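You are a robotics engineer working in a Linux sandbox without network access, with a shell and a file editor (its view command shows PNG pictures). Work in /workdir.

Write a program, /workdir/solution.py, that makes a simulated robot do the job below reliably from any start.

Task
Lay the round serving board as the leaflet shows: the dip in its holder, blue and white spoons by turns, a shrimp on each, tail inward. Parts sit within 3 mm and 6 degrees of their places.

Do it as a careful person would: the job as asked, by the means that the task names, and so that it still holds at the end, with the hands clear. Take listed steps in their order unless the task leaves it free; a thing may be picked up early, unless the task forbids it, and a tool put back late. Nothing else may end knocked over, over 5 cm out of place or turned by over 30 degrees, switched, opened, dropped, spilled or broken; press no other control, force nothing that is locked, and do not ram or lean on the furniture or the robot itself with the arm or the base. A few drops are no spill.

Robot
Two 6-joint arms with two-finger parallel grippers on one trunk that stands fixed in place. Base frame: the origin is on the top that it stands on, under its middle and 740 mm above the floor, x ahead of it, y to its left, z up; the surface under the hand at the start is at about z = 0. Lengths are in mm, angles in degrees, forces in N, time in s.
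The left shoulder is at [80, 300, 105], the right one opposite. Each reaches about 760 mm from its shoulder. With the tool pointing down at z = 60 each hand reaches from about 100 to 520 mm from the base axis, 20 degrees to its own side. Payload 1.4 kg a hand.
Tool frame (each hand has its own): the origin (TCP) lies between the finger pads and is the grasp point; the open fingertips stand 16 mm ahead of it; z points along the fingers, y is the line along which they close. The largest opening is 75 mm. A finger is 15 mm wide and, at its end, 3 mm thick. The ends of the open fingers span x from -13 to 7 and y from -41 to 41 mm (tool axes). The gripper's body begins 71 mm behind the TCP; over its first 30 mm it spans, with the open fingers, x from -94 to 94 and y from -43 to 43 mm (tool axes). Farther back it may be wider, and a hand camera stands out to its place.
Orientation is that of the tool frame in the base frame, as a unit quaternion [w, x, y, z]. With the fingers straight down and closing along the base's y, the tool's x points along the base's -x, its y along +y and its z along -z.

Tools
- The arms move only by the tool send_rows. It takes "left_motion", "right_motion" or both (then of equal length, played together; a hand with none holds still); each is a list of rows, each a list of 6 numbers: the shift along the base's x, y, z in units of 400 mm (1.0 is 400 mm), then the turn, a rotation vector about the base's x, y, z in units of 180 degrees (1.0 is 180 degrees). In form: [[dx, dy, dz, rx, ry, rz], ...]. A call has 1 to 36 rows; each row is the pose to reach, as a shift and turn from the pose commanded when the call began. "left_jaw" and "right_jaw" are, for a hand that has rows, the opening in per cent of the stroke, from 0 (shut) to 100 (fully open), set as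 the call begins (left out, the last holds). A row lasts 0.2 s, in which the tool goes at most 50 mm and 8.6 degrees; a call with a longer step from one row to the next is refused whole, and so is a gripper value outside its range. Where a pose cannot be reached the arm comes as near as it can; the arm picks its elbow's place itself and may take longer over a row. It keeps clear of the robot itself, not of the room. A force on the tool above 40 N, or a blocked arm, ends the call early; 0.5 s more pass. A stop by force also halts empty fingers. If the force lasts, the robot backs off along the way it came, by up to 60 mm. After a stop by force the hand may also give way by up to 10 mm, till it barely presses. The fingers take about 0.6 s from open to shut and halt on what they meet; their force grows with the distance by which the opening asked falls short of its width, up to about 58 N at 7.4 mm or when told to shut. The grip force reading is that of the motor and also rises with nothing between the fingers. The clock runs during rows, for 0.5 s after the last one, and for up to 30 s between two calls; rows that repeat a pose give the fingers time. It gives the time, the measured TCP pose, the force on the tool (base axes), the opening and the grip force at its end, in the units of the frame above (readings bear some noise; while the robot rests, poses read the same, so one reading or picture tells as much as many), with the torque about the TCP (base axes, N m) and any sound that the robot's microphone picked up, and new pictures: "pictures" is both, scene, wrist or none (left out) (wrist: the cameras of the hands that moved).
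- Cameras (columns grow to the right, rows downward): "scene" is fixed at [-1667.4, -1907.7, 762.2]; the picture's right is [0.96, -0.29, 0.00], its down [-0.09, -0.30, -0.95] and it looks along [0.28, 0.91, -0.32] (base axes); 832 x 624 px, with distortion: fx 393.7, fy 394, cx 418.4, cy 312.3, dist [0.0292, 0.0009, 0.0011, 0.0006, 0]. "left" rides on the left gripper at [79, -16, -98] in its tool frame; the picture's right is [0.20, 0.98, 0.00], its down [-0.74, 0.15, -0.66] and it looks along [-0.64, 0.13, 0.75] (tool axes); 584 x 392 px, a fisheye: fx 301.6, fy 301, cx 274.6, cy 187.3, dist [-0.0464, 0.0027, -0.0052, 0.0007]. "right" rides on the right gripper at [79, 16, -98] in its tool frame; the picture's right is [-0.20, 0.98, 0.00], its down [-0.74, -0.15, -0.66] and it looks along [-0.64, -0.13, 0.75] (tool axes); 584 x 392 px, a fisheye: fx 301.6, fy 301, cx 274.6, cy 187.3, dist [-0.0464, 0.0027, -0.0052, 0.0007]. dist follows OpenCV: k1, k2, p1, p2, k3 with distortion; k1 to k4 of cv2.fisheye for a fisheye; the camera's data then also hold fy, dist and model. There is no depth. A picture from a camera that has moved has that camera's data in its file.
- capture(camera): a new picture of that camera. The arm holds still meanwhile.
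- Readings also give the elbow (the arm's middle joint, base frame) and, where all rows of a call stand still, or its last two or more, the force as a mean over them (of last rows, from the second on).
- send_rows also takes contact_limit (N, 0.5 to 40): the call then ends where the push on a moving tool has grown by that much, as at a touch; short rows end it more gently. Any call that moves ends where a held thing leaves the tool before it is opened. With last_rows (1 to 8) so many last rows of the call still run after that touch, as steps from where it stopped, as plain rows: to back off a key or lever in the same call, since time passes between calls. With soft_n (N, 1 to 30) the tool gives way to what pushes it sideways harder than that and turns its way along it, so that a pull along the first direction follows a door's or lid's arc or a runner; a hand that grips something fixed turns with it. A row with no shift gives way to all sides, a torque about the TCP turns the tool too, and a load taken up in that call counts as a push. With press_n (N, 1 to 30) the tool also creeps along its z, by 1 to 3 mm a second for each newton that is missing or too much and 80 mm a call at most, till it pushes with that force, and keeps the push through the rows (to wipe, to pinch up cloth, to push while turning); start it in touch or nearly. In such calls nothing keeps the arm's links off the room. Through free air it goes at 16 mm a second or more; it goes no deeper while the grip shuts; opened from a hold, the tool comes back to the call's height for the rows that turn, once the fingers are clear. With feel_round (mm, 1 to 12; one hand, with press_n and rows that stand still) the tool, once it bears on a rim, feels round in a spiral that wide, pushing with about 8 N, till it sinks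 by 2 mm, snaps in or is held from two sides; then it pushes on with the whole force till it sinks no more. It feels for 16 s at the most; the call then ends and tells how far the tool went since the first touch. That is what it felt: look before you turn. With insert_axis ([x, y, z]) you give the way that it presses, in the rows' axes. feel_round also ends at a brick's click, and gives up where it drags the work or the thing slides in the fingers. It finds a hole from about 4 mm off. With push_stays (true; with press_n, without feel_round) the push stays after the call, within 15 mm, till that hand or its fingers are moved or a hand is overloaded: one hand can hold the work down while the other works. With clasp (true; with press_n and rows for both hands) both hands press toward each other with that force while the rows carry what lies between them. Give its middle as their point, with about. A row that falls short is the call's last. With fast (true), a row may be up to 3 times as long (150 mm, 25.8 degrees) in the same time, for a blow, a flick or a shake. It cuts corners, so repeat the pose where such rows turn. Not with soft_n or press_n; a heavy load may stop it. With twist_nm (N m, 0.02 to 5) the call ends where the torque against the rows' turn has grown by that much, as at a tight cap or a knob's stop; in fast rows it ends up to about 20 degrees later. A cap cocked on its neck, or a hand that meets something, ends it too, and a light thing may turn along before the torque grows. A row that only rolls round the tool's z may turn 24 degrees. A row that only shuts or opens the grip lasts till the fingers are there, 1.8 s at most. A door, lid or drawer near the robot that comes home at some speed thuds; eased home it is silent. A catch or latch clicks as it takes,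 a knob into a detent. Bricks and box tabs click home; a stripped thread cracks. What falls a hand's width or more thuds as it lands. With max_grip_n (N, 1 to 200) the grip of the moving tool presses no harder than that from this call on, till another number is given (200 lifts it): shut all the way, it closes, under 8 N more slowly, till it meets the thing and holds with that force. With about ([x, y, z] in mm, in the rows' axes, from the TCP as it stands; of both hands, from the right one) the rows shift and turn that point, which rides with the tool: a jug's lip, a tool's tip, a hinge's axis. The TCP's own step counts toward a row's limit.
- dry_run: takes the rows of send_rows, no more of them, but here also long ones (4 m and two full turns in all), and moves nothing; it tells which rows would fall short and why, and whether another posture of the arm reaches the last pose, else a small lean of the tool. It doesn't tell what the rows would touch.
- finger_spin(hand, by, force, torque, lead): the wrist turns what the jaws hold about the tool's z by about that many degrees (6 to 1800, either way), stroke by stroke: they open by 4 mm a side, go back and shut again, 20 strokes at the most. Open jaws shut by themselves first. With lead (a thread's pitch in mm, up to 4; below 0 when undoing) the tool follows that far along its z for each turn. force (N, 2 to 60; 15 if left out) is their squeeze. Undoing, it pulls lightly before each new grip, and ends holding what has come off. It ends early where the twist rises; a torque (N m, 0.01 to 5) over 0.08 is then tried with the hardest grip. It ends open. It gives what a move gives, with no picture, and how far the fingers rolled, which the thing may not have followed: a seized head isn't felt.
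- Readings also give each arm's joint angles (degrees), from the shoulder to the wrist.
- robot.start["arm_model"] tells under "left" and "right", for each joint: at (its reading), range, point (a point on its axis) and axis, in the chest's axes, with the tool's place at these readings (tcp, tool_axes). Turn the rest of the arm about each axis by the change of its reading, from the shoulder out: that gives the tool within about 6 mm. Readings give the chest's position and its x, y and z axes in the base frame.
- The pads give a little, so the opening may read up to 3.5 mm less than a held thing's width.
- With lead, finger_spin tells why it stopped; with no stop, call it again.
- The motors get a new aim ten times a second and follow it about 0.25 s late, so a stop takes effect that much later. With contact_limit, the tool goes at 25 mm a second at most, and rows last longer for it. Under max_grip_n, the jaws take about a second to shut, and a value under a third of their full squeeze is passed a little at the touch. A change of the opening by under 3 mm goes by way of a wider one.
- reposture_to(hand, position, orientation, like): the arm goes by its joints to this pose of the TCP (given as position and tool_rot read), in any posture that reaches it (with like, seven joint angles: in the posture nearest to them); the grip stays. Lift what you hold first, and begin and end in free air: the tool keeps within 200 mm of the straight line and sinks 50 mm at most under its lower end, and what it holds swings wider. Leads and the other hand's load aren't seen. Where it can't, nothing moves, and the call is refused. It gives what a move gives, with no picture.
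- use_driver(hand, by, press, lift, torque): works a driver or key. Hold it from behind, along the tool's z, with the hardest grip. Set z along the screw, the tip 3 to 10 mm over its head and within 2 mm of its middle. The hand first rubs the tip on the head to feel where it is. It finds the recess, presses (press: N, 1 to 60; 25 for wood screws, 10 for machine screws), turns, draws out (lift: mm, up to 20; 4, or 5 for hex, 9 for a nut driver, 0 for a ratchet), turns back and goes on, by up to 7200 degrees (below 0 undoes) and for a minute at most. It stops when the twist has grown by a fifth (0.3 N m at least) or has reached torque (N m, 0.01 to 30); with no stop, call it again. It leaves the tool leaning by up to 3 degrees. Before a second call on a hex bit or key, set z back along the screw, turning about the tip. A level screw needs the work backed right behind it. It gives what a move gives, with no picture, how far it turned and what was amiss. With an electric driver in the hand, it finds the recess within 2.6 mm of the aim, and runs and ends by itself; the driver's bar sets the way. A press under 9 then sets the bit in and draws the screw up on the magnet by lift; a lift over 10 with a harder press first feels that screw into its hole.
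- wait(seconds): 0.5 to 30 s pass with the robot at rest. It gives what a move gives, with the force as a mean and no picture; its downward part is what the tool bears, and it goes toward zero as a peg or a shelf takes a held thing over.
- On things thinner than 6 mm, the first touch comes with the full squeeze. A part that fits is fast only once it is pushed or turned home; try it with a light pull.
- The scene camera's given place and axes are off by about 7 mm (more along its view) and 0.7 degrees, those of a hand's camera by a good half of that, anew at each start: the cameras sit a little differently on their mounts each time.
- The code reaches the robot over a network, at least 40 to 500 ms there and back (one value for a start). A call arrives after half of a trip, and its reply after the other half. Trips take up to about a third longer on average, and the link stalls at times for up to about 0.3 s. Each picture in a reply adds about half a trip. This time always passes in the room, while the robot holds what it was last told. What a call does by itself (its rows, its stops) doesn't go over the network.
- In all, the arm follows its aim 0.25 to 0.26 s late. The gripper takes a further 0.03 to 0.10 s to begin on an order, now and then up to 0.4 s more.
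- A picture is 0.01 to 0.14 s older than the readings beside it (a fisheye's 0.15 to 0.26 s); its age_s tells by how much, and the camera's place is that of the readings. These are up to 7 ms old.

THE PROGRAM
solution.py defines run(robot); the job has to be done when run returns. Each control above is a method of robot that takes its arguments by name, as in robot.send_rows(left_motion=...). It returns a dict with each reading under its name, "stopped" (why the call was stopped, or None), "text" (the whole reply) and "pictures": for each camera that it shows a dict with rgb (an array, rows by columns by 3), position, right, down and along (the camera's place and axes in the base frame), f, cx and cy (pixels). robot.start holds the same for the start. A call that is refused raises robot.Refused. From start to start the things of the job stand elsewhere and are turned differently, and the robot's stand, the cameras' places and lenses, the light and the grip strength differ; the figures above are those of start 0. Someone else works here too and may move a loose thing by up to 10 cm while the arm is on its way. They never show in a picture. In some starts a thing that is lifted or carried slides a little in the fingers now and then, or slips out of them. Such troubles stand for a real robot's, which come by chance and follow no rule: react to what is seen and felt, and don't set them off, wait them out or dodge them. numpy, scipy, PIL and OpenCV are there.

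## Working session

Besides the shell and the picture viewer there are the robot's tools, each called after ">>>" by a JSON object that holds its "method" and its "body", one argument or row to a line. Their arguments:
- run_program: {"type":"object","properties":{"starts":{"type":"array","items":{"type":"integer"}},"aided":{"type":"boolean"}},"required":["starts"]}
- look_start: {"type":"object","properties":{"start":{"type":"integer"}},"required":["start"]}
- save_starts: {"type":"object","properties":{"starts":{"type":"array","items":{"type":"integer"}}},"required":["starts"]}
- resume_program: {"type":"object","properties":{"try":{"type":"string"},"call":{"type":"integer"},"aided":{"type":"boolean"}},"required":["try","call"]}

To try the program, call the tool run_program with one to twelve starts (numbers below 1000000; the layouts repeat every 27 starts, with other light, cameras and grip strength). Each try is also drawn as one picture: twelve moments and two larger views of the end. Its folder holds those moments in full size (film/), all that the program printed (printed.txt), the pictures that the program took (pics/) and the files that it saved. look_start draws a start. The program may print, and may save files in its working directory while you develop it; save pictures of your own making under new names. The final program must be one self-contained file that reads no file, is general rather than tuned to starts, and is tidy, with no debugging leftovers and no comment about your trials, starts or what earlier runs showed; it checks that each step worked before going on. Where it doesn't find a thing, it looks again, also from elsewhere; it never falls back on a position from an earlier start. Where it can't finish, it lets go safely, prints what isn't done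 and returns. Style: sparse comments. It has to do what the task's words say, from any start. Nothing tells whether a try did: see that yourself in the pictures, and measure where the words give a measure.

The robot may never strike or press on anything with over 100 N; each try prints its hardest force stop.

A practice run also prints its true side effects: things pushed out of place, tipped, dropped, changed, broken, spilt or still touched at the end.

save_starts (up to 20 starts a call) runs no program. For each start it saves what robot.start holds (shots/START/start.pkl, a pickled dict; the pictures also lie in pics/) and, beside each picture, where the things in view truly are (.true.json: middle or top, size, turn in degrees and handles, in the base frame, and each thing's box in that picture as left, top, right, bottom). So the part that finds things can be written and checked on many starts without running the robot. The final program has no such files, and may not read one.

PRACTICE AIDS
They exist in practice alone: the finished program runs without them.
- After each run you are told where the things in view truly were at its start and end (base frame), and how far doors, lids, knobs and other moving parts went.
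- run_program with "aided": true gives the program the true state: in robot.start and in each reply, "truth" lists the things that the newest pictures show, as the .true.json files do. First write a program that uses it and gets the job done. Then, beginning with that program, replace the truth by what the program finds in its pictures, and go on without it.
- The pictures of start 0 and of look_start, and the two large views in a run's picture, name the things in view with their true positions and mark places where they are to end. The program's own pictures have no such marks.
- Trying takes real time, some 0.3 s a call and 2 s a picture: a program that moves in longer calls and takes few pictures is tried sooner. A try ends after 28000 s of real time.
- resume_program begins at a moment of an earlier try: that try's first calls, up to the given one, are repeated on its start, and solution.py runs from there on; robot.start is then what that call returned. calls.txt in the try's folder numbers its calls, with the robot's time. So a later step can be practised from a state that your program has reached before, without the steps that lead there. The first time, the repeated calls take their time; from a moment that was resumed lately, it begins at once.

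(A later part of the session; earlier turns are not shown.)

```bash
cd /workdir; cat src/70_scene*; cat src/60_plan*
```

```text
# Getting to know the table

SWEEP = np.array([
    (0, -25, 22, 83, 0, 0), (-35, -25, 30, 80, 0, 15), (-70, -22, 22, 83, 10, 0),
    (-100, -25, 30, 83, 0, 0), (-60, 8, -12, 83, -10, -20), (-22, 10, -15, 80, 12, 15),
    (22, 10, -15, 80, -12, -15), (60, 8, -12, 83, 10, 20), (100, -25, 30, 83, 0, 0),
    (70, -22, 22, 83, -10, 0), (35, -25, 30, 80, 0, -15)])
FOUND = .62


class Scene:
    def __init__(self, robot):
        self.arms = [Arm(robot, side) for side in ("left", "right")]
        self.board, self.parts, self.leaflets = None, [], []
        self.bare, self.clutter = np.ones(TABLE.shape[:2]), np.zeros((1, 3))

    def of(self, kind):
        return [part for part in self.parts if part.kind == kind]

    def things(self):
        return [thing for thing in [self.board, *self.parts, *self.leaflets] if thing is not None]

    def space(self, *without):
        things = [thing for thing in self.things() if thing not in without]
        return Space(things, self.clutter, {arm: parked(arm) for arm in self.arms})

    def travel(self, arm, goal, without=(), load=None, opening=None):
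        space = self.space(*without)
        for other in self.arms:
            if other is not arm and abs(other.aim - parked(other)).max() > 3:
                drive({other: paced(space.route(other, parked(other)))})
        drive({arm: paced(space.route(arm, goal, load), 1 if load is None else .8)}, opening)

    def look(self, arm):
        reply = drive({arm: [arm.aim]}, pictures="wrist")
        view = View(arm, reply["pictures"][arm.side])
        view.mask(self.blocking(arm))
        return view

    def blocking(self, arm):
        other = self.arms[arm is self.arms[0]]
        return [(POLE[:, :3], POLE[:, 3]), *other.balls(other.q, other.opening)]

    def look_at(self, arm, place, distance, count):
        views = []
        for posture in vantages(self.space(), arm, place, distance, count):
            with contextlib.suppress(Trouble):
                self.travel(arm, posture, opening=STROKE)
                views.append(self.look(arm))
        return views

    def sweep(self):
        """Looks round with both arms; learns each camera's grey and its place on the hand."""
        views, blocking = [], []
        for posture in SWEEP:
            paths = {arm: paced(np.linspace(arm.aim, posture, 40)) for arm in self.arms}
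            reply = drive({arm: [*path, posture, posture] for arm, path in paths.items()}, STROKE, pictures="wrist")
            views += [View(arm, reply["pictures"][arm.side]) for arm in self.arms]
            blocking += [self.blocking(arm) for arm in self.arms]
        drive({arm: paced(np.linspace(arm.aim, parked(arm), 40)) for arm in self.arms})
        for arm in self.arms:
            learn_camera([view for view in views if view.arm is arm])
        for view, balls in zip(views, blocking):
            view.update()
            view.mask(balls)
        return views

    def spot_board(self, views):
        for place in patches(views, TABLE, "board")[:6]:
            for view in sorted(views, key=lambda view: -view.clearness(place, BOARD_RADIUS))[:3]:
                pose = board_in(view, shift(*place) @ turn(2, np.arange(0, 60, 6)))
                if pose is not None:
                    return shift(*pose[:2, 3]) @ turn(2, yaw_of(pose))
        return None

    def chart(self, views):
        """Maps the bare table, the leaflets, and all that is neither bare nor known."""
        self.bare = top_view(views, TABLE, "table", 0)[1]
        self.leaflets = [leaflet for leaflet in find_leaflets(self.bare, views) if not any(
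            (abs(apply(inv(leaflet.pose), [part.middle])[0, :2] - (95, 0)) < (95, 190)).all() for part in self.parts)]
        strange = TABLE[::3, ::3][cv2.erode(cv2.blur(self.bare, (5, 5)), np.ones((7, 7)))[::3, ::3] < .2]
        strange = strange[(strange[:, 0] > 170) | (abs(strange[:, 1]) > 450) & (strange[:, 0] > 60)]
        for thing in self.things():
            # The tray lies round the shrimps and is low.
            margin = {"shrimp": 190, "leaflet": 70}.get(thing.kind, 50)
            strange = strange[cKDTree(apply(thing.pose, skin(thing.kind))[:, :2]).query(strange[:, :2])[0] > margin]
        self.clutter = np.vstack([strange + (0, 0, height) for height in (15, 40, 65, 90, 110)])

    def survey(self):
        views = self.sweep()
        self.chart(views)
        for _ in self.roam(views, np.array([300.0, 0, 0]), 2):
            pose = self.spot_board(views)
            if pose is not None:
                break
        else:
            raise Trouble("the board is not to be seen")
        self.board = Thing("board", pose)
        for arm in self.arms:
            views += self.look_at(arm, self.board.middle, 260, 8)
        calibrate(views, self.board, self.arms)
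        for _ in range(2):
            for kind in PARTS:
                self.find(views, kind)
            adjust(views, {t: lying(t) for t in [self.board, *self.parts]}, arms=self.arms)
        self.chart(views)
        for kind in PARTS:
            if len(self.of(kind)) < PARTS[kind]:
                self.search(kind, np.mean([t.middle for t in self.of(kind) or [self.board]], 0), views)
        adjust(views, {t: lying(t) for t in [self.board, *self.parts]}, (3, 2), self.arms)
        self.chart(views)
        note('survey', self, views)

    def find(self, views, kind):
        """Adds the parts of this kind that the views show. Returns places worth a closer look."""
        doubtful = []
        if len(self.of(kind)) == PARTS[kind] or not views:
            return doubtful
        for place in patches(views, TABLE, kind)[:25]:
            if any(norm(part.pose[:2, 3] - place[:2]) < 18 for part in self.of(kind)):
                continue
            thing, score = recognise(views, kind, place)
            if score < .35 or any(apart(part.pose, thing.pose) < 22 for part in self.of(kind)):
                continue
            if score < FOUND:
                doubtful.append((-score, *thing.middle))
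                continue
            self.parts.append(thing)
            if len(self.of(kind)) == PARTS[kind]:
                break
        return [np.array(entry[1:]) for entry in sorted(doubtful)]

    def roam(self, views, around, enough, hints=()):
        """Adds views of the hinted places, then of all that are not yet seen well, nearest first."""
        grid = corners(np.arange(20, 600, 140), np.arange(-840, 841, 140), [15])
        grid = sorted(grid, key=lambda place: norm(place - around))
        visited = []
        while True:
            yield
            unseen = (p for p in grid if max((view.clearness(p, 70) for view in views), default=0) < enough)
            place = next((p for p in itertools.chain(hints, unseen) if all(norm(p - v) > 30 for v in visited)), None)
            if place is None or len(visited) > 6:
                return
            visited.append(place)
            arm = min(self.arms, key=lambda arm: norm(arm.foot[:3, 3] - place))
            if norm(arm.foot[:2, 3] - place[:2]) < 680:
                views += self.look_at(arm, place, 220, 2)

    def search(self, kind, around, views):
        hints = [] if views else [around]
        for _ in self.roam(views, around, .3, hints):
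            hints[:] = self.find(views, kind)[:2] or hints
            if len(self.of(kind)) == PARTS[kind]:
                return


def learn_camera(views):
    arm = views[0].arm
    pixels = np.vstack([view.rgb[10:150:6, 120:430:6].reshape(-1, 3) for view in views])
    grey = np.percentile(pixels, 30, axis=0)
    for bounds in [((-.9, -.2, -.25), (.4, .16, .2), (.1, .1, .1))] * 2 + [COLOURS["table"]]:
        grey = np.median(pixels[likeness(tones(pixels / grey), np.array(bounds)) > .5], 0)
    arm.grey = grey.astype(np.float32)
    mean = copy.copy(views[0])
    mean.rgb = np.mean([view.rgb for view in views], 0)
    mean.free = mean.free * (np.arange(len(mean.free)) < 270)[:, None]
    fingers = Thing("hand", mean.tool, finger_shape(STROKE))
    adjust([mean], {fingers: np.array([8, 8, 8, .3, .3, .3])}, (24, 12, 6, 3, 2, 2), slack=RIGID)
    arm.mount = inv(fingers.pose) @ mean.pose


def calibrate(views, board, arms):
    """Calibrates the arms on the board: roughly by its pose in each view, then by its edges."""
    poses = [(view, board_in(view, [board.pose])) for view in views if view.shows(board)]
    poses = [(view, inv(view.pose) @ pose) for view, pose in poses if pose is not None]

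    def unpack(x):
        return dict(zip(arms, CAL_MEAN + x[3:].reshape(2, -1) * CAL_SPREAD)), nudge(board.pose, [*x[:2], 0, 0, 0, x[2]])

    def misses(x):
        cal, pose = unpack(x)
        return np.concatenate([x[3:]] + [
            between(pose, v.arm.tool(v.q, cal[v.arm]) @ v.arm.camera_mount(cal[v.arm]) @ seen) / (2, 2, 2, 1, 1, 1)
            for v, seen in poses])

    cal, board.pose = unpack(least_squares(misses, np.zeros(3 + 2 * len(CAL_MEAN)), loss="soft_l1", max_nfev=15).x)
    for arm in arms:
        arm.cal = cal[arm]
    for view in views:
        view.update()
    adjust(views, {board: lying(board)}, (8, 4, 2), arms)


# Room to move in

POLE = np.vstack([beads((0, 0, 0, 53), (0, 0, 36, 55), 4), beads((0, 0, 55, 48), (0, 0, 90, 36), 3),
                  beads((0, 0, 105, 20), (-150, 0, 555, 20), 30)])
FOOT = np.vstack([beads((0, 0, -105, 43), (0, 0, -60, 42), 5), beads((0, 0, -40, 38), (0, 0, 0, 38), 3)])


def gap(balls, others):
    (centres, radii), (other_centres, other_radii) = balls, others
    squares = ((centres**2).sum(-1)[..., None] + (other_centres**2).sum(-1)[..., None, :]
               - 2 * centres @ np.swapaxes(other_centres, -1, -2))
    return (np.sqrt(abs(squares)) - radii[:, None] - other_radii).min((-1, -2))


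def joined(groups):
    return np.concatenate([g[0] for g in groups], -2), np.concatenate([g[1] for g in groups])


class Space:
    """What an arm has to keep clear of: things, clutter, the table and the robot."""

    def __init__(self, things, clutter, postures):
        self.tree = cKDTree(np.vstack([apply(t.pose, skin(t.kind)) for t in things] + [clutter]))
        self.postures = postures

    def room(self, arm, q, opening, load=None):
        """Clearance at these joint angles, negative also beyond the joints' range."""
        within = joint_room(q) > 1.5
        room = joint_room(q) / 2 - 40
        if not within.any():
            return room
        upper, fore, wrist, hand = arm.balls(q[within], opening)
        if load is not None:
            hand = joined([hand, (apply(arm.tool(q[within]), load), np.full(len(load), 2.0))])
        moving = joined([fore, wrist, hand])
        fixed = [(POLE[:, :3], POLE[:, 3])] + [(apply(a.base(), FOOT[:, :3]), FOOT[:, 3]) for a in self.postures]
        for other, posture in self.postures.items():
            if other is not arm:
                fixed += [(c[::2], r[::2] + 12) for c, r in other.balls(posture, STROKE)]
        things = self.tree.query(moving[0], distance_upper_bound=80)[0]
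        room[within] = np.min([(np.minimum(things, moving[0][..., 2]) - moving[1]).min(-1),
                               1.5 * gap(moving, joined(fixed)) - 4, 1.5 * gap(hand, upper) - 4], 0)
        return np.minimum(room, 38)

    def route(self, arm, goal, load=None):
        """A dense joint path to the goal. With a load, the tool turns only about the vertical."""
        ends = np.array([arm.aim, goal])
        a, b = (to_polar(inv(arm.foot) @ tool) for tool in arm.tool(ends))
        spare = self.room(arm, ends, arm.opening, load) - 1

        def through(knots):
            legs = map(np.linspace, [a, *knots], [*knots, b], (10, 18, 18, 10))
            return arm.solve(arm.foot @ from_polar(np.vstack(list(legs))))

        def lack(path, plenty=26):
            away = abs(np.nan_to_num(path)[:, None] - ends).max(2)
            wanted = np.minimum((spare + 1.5 * away).min(1), plenty)
            return np.maximum(wanted - self.room(arm, path, arm.opening, load), 0)

        def trials():
            for radius, rise in itertools.product((None, 300, 240, 380, 190), (None, 0, 30, 60)):
                knots = np.linspace(a, b, 3)
                knots[:, 1] = radius or knots[:, 1]
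                knots[:, 2] = knots[:, 2] if rise is None else knots[:, 2].max() + rise
                yield knots
            scale = np.array([20, 40, 30, 25, 10, 6]) * (np.arange(6) < (6 if load is None else 4))
            for _ in range(400):
                yield best + RANDOM.normal(0, scale, (3, 6)) * (RANDOM.random((3, 6)) < .35)

        if load is None and not lack(np.linspace(*ends, 40)).any():
            return np.linspace(*ends, 40)
        best, least = None, np.inf
        for knots in trials():
            amiss = norm(lack(through(knots)))
            if amiss < least:
                best, least = knots, amiss
            if least < 2:
                break
        if lack(through(best), 14).max() > 6:
            raise Trouble(f"the {arm.side} arm has no clear way")
        return through(best)


# Grasps

PARKED = 90
WIDTH = {"holder": 56.5, "dip": 48.0, "blue spoon": 44.0, "white spoon": 44.0, "shrimp": 26.5}
# Height of the gripped spot on the part, and how far the fingers reach past it.
BITE = {"holder": (24, 14), "dip": (38, 8), "blue spoon": (18, 9), "white spoon": (18, 9), "shrimp": (0, 3.5)}
# How deep a part sinks into what bears it.
DEPTH = {"holder": 6, "dip": 17, "blue spoon": 6, "white spoon": 6, "shrimp": 0}
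FINGERTIP = 13.0
HOVER = 60.0


def parked(arm):
    return np.r_[PARKED * arm.sign, REST[1:]]


def gape(kind, askew=False):
    return min(WIDTH[kind] + (14 if kind == "shrimp" else 20) + 30 * askew, 70 if askew else STROKE)


@functools.cache
def grasps(kind, askew=False):
    """Tool poses in the part's frame, and what each costs. Those askew only serve to fetch it."""
    height, past = BITE[kind]
    flips, leans = ((0,) if kind in ROUND else (0, 180)), ((-14, 0, 14) if kind == "shrimp" else (0,))
    if askew:
        flips, leans, past = np.add.outer(flips, (-55, -42, -28, -14, 0, 14, 28, 42, 55)).ravel(), (-9, 0, 9), past - 2
    flip, lean, pitch = corners(flips, leans, np.arange(-40, 25 if kind == "shrimp" else 41, 8)).T
    poses = shift(z=height) @ turn(2, flip) @ turn(0, lean) @ turn(1, pitch) @ DOWN @ shift(2, 0, past - FINGERTIP)
    return poses, ((pitch - 6) / 24)**2 + (lean / 12)**2 + (wrap(flip, 180) / 20)**2


def raised(arm, tool, rise=HOVER):
    """Poses above the given ones: out from under a shoulder, drawn in where the arm is too short."""
    inward = (arm.foot[:3, 3] - tool[..., :3, 3]) * (1, 1, 0)
    dodge = np.clip(165 - norm(inward, axis=-1, keepdims=True), 0, 35) * (rise > 30)
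    best = None
    for back in (40, 25, 12, -dodge):
        pose = shift(*np.moveaxis((back * unit(inward) + (0, 0, HOVER)) * rise / HOVER, -1, 0)) @ tool
        within = joint_room(arm.solve(pose)) > 3
        best = pose if best is None else np.where(within[..., None, None], pose, best)
    return best


def lift(arm, depth=0):
    tool = arm.tool()
    arm.glide(raised(arm, tool, max(depth, 6) + 8), raised(arm, tool))


def effort(space, arm, tools, opening, depth):
    """What it costs to stand at these tool poses and to come down on them; inf if it can't be done."""
    shape, tools = tools.shape[:-2], tools.reshape(-1, 4, 4)
    cost = np.full(len(tools), np.inf)
    q = arm.solve(tools)
    plumb = arm.solve(shift(z=max(depth, 6) + 8) @ tools)
    at = np.flatnonzero((joint_room(q) > 3) & (joint_room(plumb) > 1.5))
    room = space.room(arm, q[at], opening)
    at, room = at[room > 1.5], room[room > 1.5]
    above = arm.solve(raised(arm, tools[at]))
    for part in (.35, 1):
        room = np.minimum(room, space.room(arm, q[at] + part * (above - q[at]), opening))
    stops = np.minimum(joint_room(q[at]), joint_room(above))
    cost[at] = np.where(room > 1.5, 4 / np.maximum(room, 1) + 4 / np.maximum(stops, 1), np.inf)
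    return cost.reshape(shape)


def stances(space, arm, kind, pose, grips, opening):
    """For each grip on a part at this pose: the cheapest tool pose, and its cost."""
    spins = turn(2, np.arange(0, 360, 15) if kind in ROUND else [0])
    tools = pose @ spins[:, None] @ grips
    cost = effort(space, arm, tools, opening, DEPTH[kind])
    return tools[cost.argmin(0), np.arange(len(grips))], cost.min(0)


def vantages(space, arm, place, distance, count):
    """Postures, as unlike as may be, from which the camera looks down on the place."""
    yaw, pitch, roll, right, down, far = RANDOM.uniform(
        (-115, -35, -25, -.4, -.42, .9), (115, 25, 25, .4, -.15, 1.6), (8000, 6)).T
    way = place - arm.foot[:3, 3]
    tools = turn(2, bearing(way[1], way[0]) + yaw) @ turn(1, pitch) @ turn(0, roll) @ DOWN
    cameras = tools @ arm.camera_mount()
    rays = np.einsum("nij,nj->ni", cameras[:, :3, :3], unit(np.c_[right, down, np.ones(len(far))]))
    tools[:, :3, 3] = place - rays * distance * far[:, None] - cameras[:, :3, 3]
    q = arm.solve(tools)
    at = np.flatnonzero((joint_room(q) > 5) & (tools[:, 2, 3] > 110) & (rays[:, 2] < -.5))[:700]
    at = at[space.room(arm, q[at], STROKE) > 35]
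    if not len(at):
        return []
    q, sharpness = q[at], rays[at, 2]**2 / far[at]**2
    poses = np.array([arm.tool(q, arm.cal + .01 * step) for step in np.eye(18, len(arm.cal), -1) * CAL_SPREAD])
    slopes = ((poses[1:] - poses[0])[..., :3, :] * (200, 200, 200, 1)).reshape(17, len(q), 12) / .01
    gains = np.einsum("ink,jnk,n->nij", slopes, slopes, sharpness)
    chosen, fresh = [], np.ones(len(q), bool)
    while len(chosen) < count and fresh.any():
        chosen.append((np.linalg.slogdet(np.eye(17) + gains[chosen].sum(0) + gains)[1] * fresh).argmax())
        fresh &= norm(q - q[chosen[-1]], axis=1) > 28
    tour, left = [arm.aim], list(q[chosen])
    while left:
        tour.append(left.pop(np.argmin([norm(posture - tour[-1]) for posture in left])))
    return tour[1:]
```

```bash
cd /workdir; cat src/50_vision.py
```

```text
# Pictures

# Lower bounds, upper bounds and their softness, for log brightness, log red/green and
# log green/blue, all taken against the colour of the table.
COLOURS = {
    "table": ((-.9, -.08, -.1), (.35, .1, .12), (.2, .06, .06)),
    "black": ((-9, -.5, -.5), (-.25, .5, .5), (.2, .1, .1)),
    "wood": ((.12, .14, .2), (9, .48, .7), (.3, .1, .15)),
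    "white": ((.2, -.12, -.15), (9, .2, .17), (.7, .1, .1)),
    "shaded": ((-1, -.15, -.2), (9, .36, .36), (.2, .1, .1)),
    "china": ((.48, -.12, -.15), (9, .16, .15), (.8, .1, .1)),
    "blue": ((-9, -9, -9), (9, .1, -.22), (.2, .1, .3)),
    "copper": ((-9, .42, 0), (9, 9, 9), (.2, .66, .1)),
    "lip": ((-9, -9, -9), (9, .72, 9), (.2, .6, .1)),
    "crust": ((-9, .22, .48), (9, .62, 9), (.2, .1, .4)),
    "flesh": ((.4, .17, 0), (9, .6, .33), (.5, .1, .1)),
    "red": ((-.2, .56, 0), (9, 9, .85), (.2, .3, .1)),
}


def tones(rgb):
    r, g, b = np.moveaxis(np.log(rgb + .08), -1, 0)
    return np.stack([(r + g) / 2 - .08, r - g, g - b], -1)


def likeness(tone, bounds):
    inside = np.minimum(tone - bounds[..., 0, :], bounds[..., 1, :] - tone) / bounds[..., 2, :]
    return np.clip(inside.min(-1) + .5, 0, 1)


def sample(image, pixels):
    return cv2.remap(image, pixels.astype(np.float32), None, cv2.INTER_LINEAR)


class View:
    """A picture from an arm's camera. Its slack is what the joints were off when it was taken."""

    def __init__(self, arm, picture):
        self.arm, self.q, self.opening = arm, arm.q + arm.play, arm.opening
        self.rgb = cv2.GaussianBlur(picture["rgb"].astype(np.float32), (0, 0), .6)
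        self.stated = np.r_[[picture[key] for key in ("f", "fy", "cx", "cy")], picture["dist"]]
        self.slack = np.zeros(6)
        self.free = np.ones(self.rgb.shape[:2], np.float32)
        self.update()
        self.slope = np.stack([between(self.pose, arm.tool(self.q, cal) @ arm.camera_mount(cal))
                               for cal in arm.cal + .01 * np.eye(17, len(arm.cal))], 1) / .01

    def update(self):
        self.tool = self.arm.tool(self.q + self.slack)
        self.pose = self.tool @ self.arm.camera_mount()
        self.eye = self.pose[:3, 3]
        f, excess, *rest = self.arm.cal[17:]
        true = self.stated + np.r_[f, f + excess, rest, 0, 0, 0]
        self.focal, self.centre, self.lens = true[:2], true[2:4], np.r_[true[:3:-1], 1]

    def project(self, points):
        v = (points - self.eye) @ self.pose[:3, :3]
        across = np.hypot(v[..., 0], v[..., 1]) + 1e-9
        angle = np.minimum(np.arctan2(across, v[..., 2]), 1.6)
        scale = angle * np.polyval(self.lens, angle**2) / across
        return v[..., :2] * scale[..., None] * self.focal + self.centre

    def hit(self, pixels, height):
        """Where the rays through these pixels meet a level plane."""
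        m = (pixels - self.centre) / self.focal
        angle = bent = norm(m, axis=-1, keepdims=True) + 1e-9
        for _ in range(6):
            angle = bent / np.polyval(self.lens, np.minimum(angle, 1.6)**2)
        ray = np.concatenate([m * np.sin(angle) / bent, np.cos(angle)], -1) @ self.pose[:3, :3].T
        return self.eye + ray * (height - self.eye[2]) / np.minimum(ray[..., 2:], -.02)

    def paint(self, image, thing, value):
        for _, points in thing.shape:
            pixels = self.project(apply(thing.pose, points))
            cv2.fillConvexPoly(image, cv2.convexHull(np.round(pixels).astype(np.int32)), value)

    def mask(self, balls=()):
        """Marks what the lens's edge, the own hand and these balls hide."""
        free = np.zeros(self.rgb.shape[:2], np.uint8)
        cv2.circle(free, np.round(self.centre).astype(int), 300, 1, -1)
        body = [("black", corners([-60, 7], [y, y + 15], [-71, -95])) for y in range(-60, 60, 15)]
        self.paint(free, Thing("hand", self.tool, finger_shape(self.opening) + body), 0)
        for centres, radii in balls:
            ahead = unit(centres - self.eye) @ self.pose[:3, 2] > .3
            sizes = 1.15 * self.focal[0] * radii / norm(centres - self.eye, axis=1)
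            for pixel, size in zip(self.project(centres[ahead]), sizes[ahead]):
                cv2.circle(free, np.round(pixel).astype(int), int(size), 0, -1)
        self.free = cv2.erode(free, np.ones((5, 5)), borderValue=0).astype(np.float32)

    def hide(self, thing):
        self.paint(self.free, thing, 0)
        self.free = cv2.erode(self.free, np.ones((3, 3)))

    def shows(self, thing):
        way = thing.middle - self.eye
        if norm(way) > 520 or -way[2] < .4 * norm(way) and norm(way) > 190:
            return False
        return sample(self.free, self.project(apply(thing.pose, thing.points))[None]).mean() > .1

    def clearness(self, place, size):
        """About 1 for an open, steep view of the place's surroundings from 300 mm."""
        around = place * (1, 1, 0) + ring(size, size, 20) * np.linspace(0, 1, 4)[:, None, None]
        distance = max(norm(place - self.eye), 200)
        return sample(self.free, self.project(around)).mean()**3 * self.eye[2] * 300**2 / distance**3

    def sights(self, things, reach):
        """Sights of the things in view, of which the higher hide the lower."""
        sights, open_to = [], np.ones_like(self.free)
        for thing in sorted(filter(self.shows, things), key=lambda thing: -thing.middle[2]):
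            sights.append(Sight(self, thing, reach, self.free * cv2.erode(open_to, np.ones((3, 3)))))
            self.paint(open_to, thing, 0)
        return sights

    def colour_map(self, colour):
        tone = tones(self.rgb / self.arm.grey)
        return likeness(tone, np.float32(COLOURS[colour])) * self.free


def outline(view, thing, count=110):
    """Points on the outline and inner rims: pixels, outward normals, colour bounds, which are inner."""
    points = apply(thing.pose, thing.points)
    ahead = unit(points.mean(0) - view.eye)
    right = unit(np.cross(view.pose[:3, 1], ahead))
    plane = np.stack([right, np.cross(ahead, right)])
    flat = view.focal[0] * (points - view.eye) @ plane.T / ((points - view.eye) @ ahead)[:, None]
    hulls, begin = [], 0
    for _, piece in thing.shape:
        part = flat[begin:begin + len(piece)].astype(np.float32)
        hulls.append(begin + cv2.convexHull(part, returnPoints=False)[:, 0])
        begin += len(piece)
    sizes = [len(hull) for hull in hulls]
    a, b = np.concatenate(hulls), np.concatenate([np.roll(hull, -1) for hull in hulls])
    side = flat[b] - flat[a]
    out = unit(side[:, ::-1] * (1, -1))
    run = np.r_[0, np.cumsum(norm(side, axis=1) + 1e-9)]
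    count = min(count * min(len(hulls), 1.5), run[-1] / 2)
    at = np.interp(np.arange(.5, count - .1) * run[-1] / count, run, np.arange(len(run)))
    k, part = at.astype(int), at[:, None] % 1
    beyond = (flat[a[k]] + part * side[k] + .7 * out[k]) @ out.T - (out * flat[a]).sum(1)
    bare = np.maximum.reduceat(beyond, np.cumsum([0] + sizes[:-1]), axis=1).min(1) > 0
    k, part = k[bare], part[bare]
    points = points[a[k]] * (1 - part) + points[b[k]] * part
    along = side[k] @ plane
    bounds = np.repeat([COLOURS[colour] for colour, _ in thing.shape], sizes, 0)[k]
    outer = len(points)
    if thing.kind in RIMS:
        colour, rims = RIMS[thing.kind]
        points = np.vstack([points, apply(thing.pose, rims[:, :3])])
        along = np.vstack([along, rims[:, 3:] @ thing.pose[:3, :3].T])
        bounds = np.vstack([bounds, np.broadcast_to(COLOURS[colour], (len(rims), 3, 3))])
    pixels = view.project(points)
    normals = unit((view.project(points + .1 * unit(along)) - pixels)[:, ::-1] * (1, -1))
    keep = points[:, 2] > thing.hidden_below
    return points[keep], pixels[keep], normals[keep], bounds[keep], np.flatnonzero(keep) >= outer


class Sight:
    """The edges that a view shows within reach (pixels) of a thing's outline."""

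    def __init__(self, view, thing, reach, free):
        self.view, self.thing = view, thing
        points, pixels, normals, bounds, inner = outline(view, thing)
        self.share = self.quality = self.count = 0
        if not len(points):
            return
        steps = np.arange(-reach - 4, reach + 4.1, .5)
        strips = pixels[:, None] + normals[:, None] * steps[:, None]
        rgb = sample(view.rgb, strips) / view.arm.grey
        free = sample(free, strips) > .99
        tone = tones(rgb)
        like = gaussian_filter1d(likeness(tone, bounds[:, None]), 1.2, axis=1)
        fall = like[:, 3:-13] - like[:, 13:-3]
        if thing.shape[0][0] == "white" and norm(thing.middle - view.eye) < SHADE:
            # Under the hand, white may be darker than what lies behind it.
            within, beyond = (gaussian_filter1d(tone, 1.2, axis=1)[:, k:k - 16] for k in (4, 12))
            step = np.minimum(1.6 * norm(within - beyond, axis=2), .5)
            fall = np.maximum(fall, likeness(within, np.array(COLOURS["shaded"])) * step)
        fall *= free[:, 4:-12] & free[:, 12:-4]
        change = norm(gaussian_filter1d(rgb, 1.2, axis=1, order=1), axis=2)
        peak = (change[:, 8:-8] >= change[:, 7:-9]) & (change[:, 8:-8] > change[:, 9:-7])
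        score = np.where(peak & (fall > .22), fall * np.sqrt(change[:, 8:-8]), 0)
        j = score.argmax(1) + 8
        before, top, after = (change[np.arange(len(j)), j + d] for d in (-1, 0, 1))
        offset = steps[j] + .25 * (before - after) / np.minimum(before - 2 * top + after, -1e-9)
        middle = len(steps) // 2
        seen = free[:, middle - 4:middle + 5].all(1)
        found = seen & (score.max(1) > 0)
        pixels_per_mm = view.focal[0] / norm(points - view.eye, axis=1)
        noise = np.hypot(.3, ROUGHNESS.get(thing.kind, .25) * pixels_per_mm)
        telling = ~inner | (thing.kind == "board")
        self.share, self.count = seen[telling].sum() / max(telling.sum(), 1), found.sum()
        self.quality = (found & (abs(offset) < 1 + 1.5 * noise))[telling].sum() / max(seen[telling].sum(), 12)
        wall = ((view.project(points - (0, 0, 2.5)) - pixels) * normals).sum(1) * inner * (thing.kind != "holder")
        noise = norm([noise, np.maximum(wall, 0), .1 / (top + .01)], axis=0)
        self.points = apply(inv(thing.pose), points[found])
        self.normals, self.noise = normals[found], np.hypot(noise[found], (reach - 2) / 3)
        self.edges = (pixels + normals * offset[:, None])[found]

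    def equations(self, origin):
        """Weighted misses, and their slopes for a nudge about the origin and for the calibration."""
        view, points = self.view, apply(self.thing.pose, self.points)
        probes = view.project(points + .01 * np.eye(4, 3, -1)[:, None])
        miss = ((probes - self.edges) * self.normals).sum(-1)
        push, miss = (miss[1:] - miss[0]).T / .01, miss[0]
        by_thing, by_eye = (np.c_[push, np.radians(np.cross(points - o, push))] for o in (origin, view.eye))
        ray = (probes[0] - view.centre) / view.focal
        wider = (ray * self.normals).sum(1)
        by_lens = np.c_[wider, ray[:, 1] * self.normals[:, 1], self.normals, wider * (ray**2).sum(1) * view.focal[0]]
        independent = min(1, (100 if self.thing.kind == "board" else 25) / self.count)
        weight = np.sqrt(independent / (self.noise**2 + .5 * miss**2))
        rows = weight[:, None] * np.c_[miss, by_thing, -by_eye @ view.slope, by_lens]
        if self.thing.kind in PARTS:
            # Light and blur swell or shrink an outline as a whole; that says little of distance.
            swell = SWELL * weight
            rows -= np.outer(unit(swell), unit(swell) @ rows) * (1 - 1 / np.hypot(1, norm(swell)))
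        return rows[:, 0], rows[:, 1:7], rows[:, 7:]


SWELL, SHADE = .6, 190
ROUGHNESS = {"board": .05, "shrimp": .6}
SLACK = np.array([.12, .08, .08, .12, .12, .12])
RIGID = np.full(6, 1e-3)


def lying(thing):
    """The spread of the pose of a thing that lies on the table or the tray."""
    return np.array([30, 30, 2 if thing.kind == "shrimp" else .05, .05, .05, .01 if thing.kind in ROUND else 30])


def adjust(views, spreads, reaches=(6, 3, 2), arms=(), slack=SLACK):
    """Fits things ({thing: spread of its pose}), views and the arms' calibration to the edges."""
    sigma = {**spreads, **{view: slack for view in views}, **{arm: CAL_SPREAD for arm in arms}}
    ends = np.cumsum([len(s) for s in sigma.values()])
    index = {key: np.arange(end - len(sigma[key]), end) for key, end in zip(sigma, ends)}
    prior = np.concatenate(list(sigma.values()))**-2.0
    x = np.concatenate([np.zeros(6 * len(spreads))] + [view.slack for view in views]
                       + [arm.cal - CAL_MEAN for arm in arms])
    guess = {thing: thing.pose for thing in spreads}
    axes = {thing: np.kron(np.eye(2), turn(2, yaw_of(thing.pose))[:3, :3]) for thing in spreads}
    carrier = {rider: thing for thing in spreads for rider in thing.riders} | {thing: thing for thing in spreads}
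    for reach in reaches:
        sights = [sight for view in views for sight in view.sights(carrier, reach)]
        for _ in range(2):
            normal, pull = np.diag(prior), prior * x
            for sight in sights:
                if sight.count < 10 or reach < 3 and sight.quality < .3:
                    continue
                view, thing = sight.view, carrier[sight.thing]
                miss, by_thing, by_cal = sight.equations(thing.pose[:3, 3])
                at = np.r_[index[thing], index[view], index.get(view.arm, [])].astype(int)
                slope = np.c_[by_thing @ axes[thing], by_cal[:, :6], by_cal][:, :len(at)]
                normal[np.ix_(at, at)] += slope.T @ slope
                pull[at] += slope.T @ miss
            x = x - np.linalg.solve(normal, pull)
            for thing in spreads:
                thing.move(nudge(guess[thing], axes[thing] @ x[index[thing]]))
            for arm in arms:
                arm.cal = CAL_MEAN + x[index[arm]]
            for view in views:
                view.slack = x[index[view]]
                view.update()
    return sights


def track(views, thing, home, spread, reaches=(8, 4, 2)):
    """Fits a resting thing to views from one descent, and puts it where the newest sees it."""
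    view = views[-1]
    thing.move(home)
    sights = adjust(views[:-1][:2] + [view], {thing: spread}, reaches)
    thing.move(view.arm.tool(view.q) @ inv(view.tool) @ thing.pose)
    return [sight for sight in sights if sight.view is view]


def align(view, thing, evidence, reach, step=2):
    """Slides the thing, level, to where its outline best parts its colours from others."""
    _, pixels, normals, bounds, inner = outline(view, thing, 40)
    if thing.kind in PARTS:
        pixels, normals, bounds = pixels[~inner], normals[~inner], bounds[~inner]
    grid = np.arange(-reach, reach + 1, step)
    moves = corners(grid, grid, [0])[:, None, :2]
    score = np.zeros(len(moves))
    for colour, image in evidence.items():
        own = (bounds == COLOURS[colour]).all((1, 2))
        if own.any():
            within, beyond = (sample(image, moves + pixels[own] + d * normals[own]) for d in (-3, 3))
            score += (within * (sample(view.free, moves + pixels[own] + 3 * normals[own]) - beyond)).sum(1)
    middle = thing.middle
    spot = view.hit(view.project(middle) + moves[score.argmax(), 0], middle[2])
    thing.pose = shift(*(spot - middle)) @ thing.pose
    return score.max() / max(len(pixels), 1)


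def evidence_for(view, kind):
    return {colour: cv2.GaussianBlur(view.colour_map(colour), (0, 0), 1.2)
            for colour in {colour for colour, _ in SHAPES[kind]}}


CELL = 4.0


def cells(x0, x1, y0, y1):
    return np.stack(np.meshgrid(np.arange(x0, x1, CELL), np.arange(y0, y1, CELL), [0.0], indexing="ij"), -1)[:, :, 0]


TABLE = cells(-160, 720, -1020, 1020)


def top_view(views, area, colour, height):
    """How much the views show this colour over the cells: on average, and at the most."""
    total, weights, most = np.zeros((3,) + area.shape[:2])
    for view in views:
        way = area + (0, 0, height) - view.eye
        near = (norm(way, axis=2) < 560) & (-way[..., 2] > .33 * norm(way, axis=2))
        pixels = np.full(area.shape[:2] + (2,), -9.0)
        pixels[near] = view.project(view.eye + way[near])
        near &= sample(view.free, pixels) > .99
        like = likeness(tones(sample(view.rgb, pixels)[near] / view.arm.grey), np.array(COLOURS[colour]))
        weight = -way[near, 2] * (300 / norm(way[near], axis=1))**3 / 300
        total[near] += weight * like
        weights[near] += weight
        most[near] = np.maximum(most[near], like)
    return total / (weights + .02), most


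# The colour by which a thing is first noticed, the height where it shows and half its width.
PATCHES = {
    "board": ("wood", 23, 120), "holder": ("copper", 22, 28), "dip": ("red", 36, 18),
    "blue spoon": ("blue", 16, 24), "white spoon": ("china", 16, 24), "shrimp": ("crust", 16, 16),
}


def patches(views, area, kind):
    """Places where the thing's colour stands out, the clearest first."""
    colour, height, size = PATCHES[kind]
    mean, _ = top_view(views, area, colour, height)
    inner, outer = (cv2.GaussianBlur(mean, (0, 0), f * size / CELL) for f in (.5, 1.3))
    contrast = inner - outer
    peaks = (contrast >= cv2.dilate(contrast, np.ones((9, 9)))) & (contrast > .08)
    return area[peaks][np.argsort(-contrast[peaks])]


def agreement(sights, *things):
    """How well the outlines of these things were found, over all views that show them."""
    sights = [sight for sight in sights if sight.thing in things]
    weights = [s.share**2 * (250 / norm(s.view.eye - s.thing.middle))**2 for s in sights]
    return np.dot(weights, [s.quality for s in sights]) / (sum(weights) + .05)


def recognise(views, kind, place):
    """The best fit of a part of this kind near the place, and its agreement."""
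    views = sorted(views, key=lambda view: -view.clearness(place, 2 * PATCHES[kind][2]))[:6]
    evidence = evidence_for(views[0], kind)
    trials = [Thing(kind, shift(*place[:2], REST_HEIGHT.get(kind, 0)) @ turn(2, heading))
              for heading in ([0] if kind in ROUND else range(0, 360, 15))]
    reach = 2 * int(2600 / max(norm(place - views[0].eye), 150))
    scores = np.array([align(views[0], trial, evidence, reach) for trial in trials])
    scores[(scores < np.roll(scores, 1)) | (scores < np.roll(scores, -1))] = 0
    fits = [(None, 0)]
    for k in np.argsort(-scores)[:3]:
        if scores[k] > max(.1, .6 * scores.max()):
            thing = trials[k]
            align(views[0], thing, evidence, 6, 1)
            adjust([copy.copy(views[0])], {thing: lying(thing)}, (8, 4))
            fits.append((thing, agreement(adjust([copy.copy(v) for v in views], {thing: lying(thing)}), thing)))
    return max(fits, key=lambda fit: fit[1])


def board_in(view, guesses):
    """The board's pose as this view alone shows it, or None."""
    evidence = evidence_for(view, "board")
    board = max((Thing("board", pose) for pose in guesses), key=lambda b: align(view, b, evidence, 48, 3))
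    sights = adjust([view], {board: np.array([30, 30, 30, 4, 4, 10])}, (8, 5, 3, 2), slack=RIGID)
    return board.pose if sights and sights[0].quality > .7 and sights[0].share > .35 else None


def find_leaflets(bare, views):
    """Leaflets, from their long, straight front edges on the table."""
    white = cv2.GaussianBlur(top_view(views, TABLE, "white", 0)[0], (0, 0), .8)
    before, behind = np.roll(white, 1, 0), np.roll(white, -1, 0)
    edge = np.sqrt(np.clip((behind - np.maximum(before, .25)) / .25, 0, 1.3)) * (np.roll(bare, 3, 0) > .5)
    window, headings, scores = cells(-80, 81, -260, 261), np.arange(-12, 13), []
    for heading in headings:
        x, y, _ = np.moveaxis(window @ turn(2, heading)[:3, :3], -1, 0)
        line = np.maximum(1 - abs(x) / CELL, 0) * CELL / 420
        scores.append(cv2.filter2D(edge - bare * (edge < .4), -1, line * (abs(y) < 210))
                      - cv2.filter2D(edge, -1, line * (abs(y) > 210)))
    best, leaflets = np.max(scores, 0) * (abs(TABLE[..., 0] - 480) < 200), []
    while best.max() > .25:
        at = np.unravel_index(best.argmax(), best.shape)
        leaflets.append(Thing("leaflet", shift(*TABLE[at]) @ turn(2, headings[np.argmax(scores, 0)[at]])))
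        leaflets[-1].score = best.max()
        best[norm((TABLE - TABLE[at]) * (1.5, 1, 1), axis=2) < 420] = 0
    return leaflets
```

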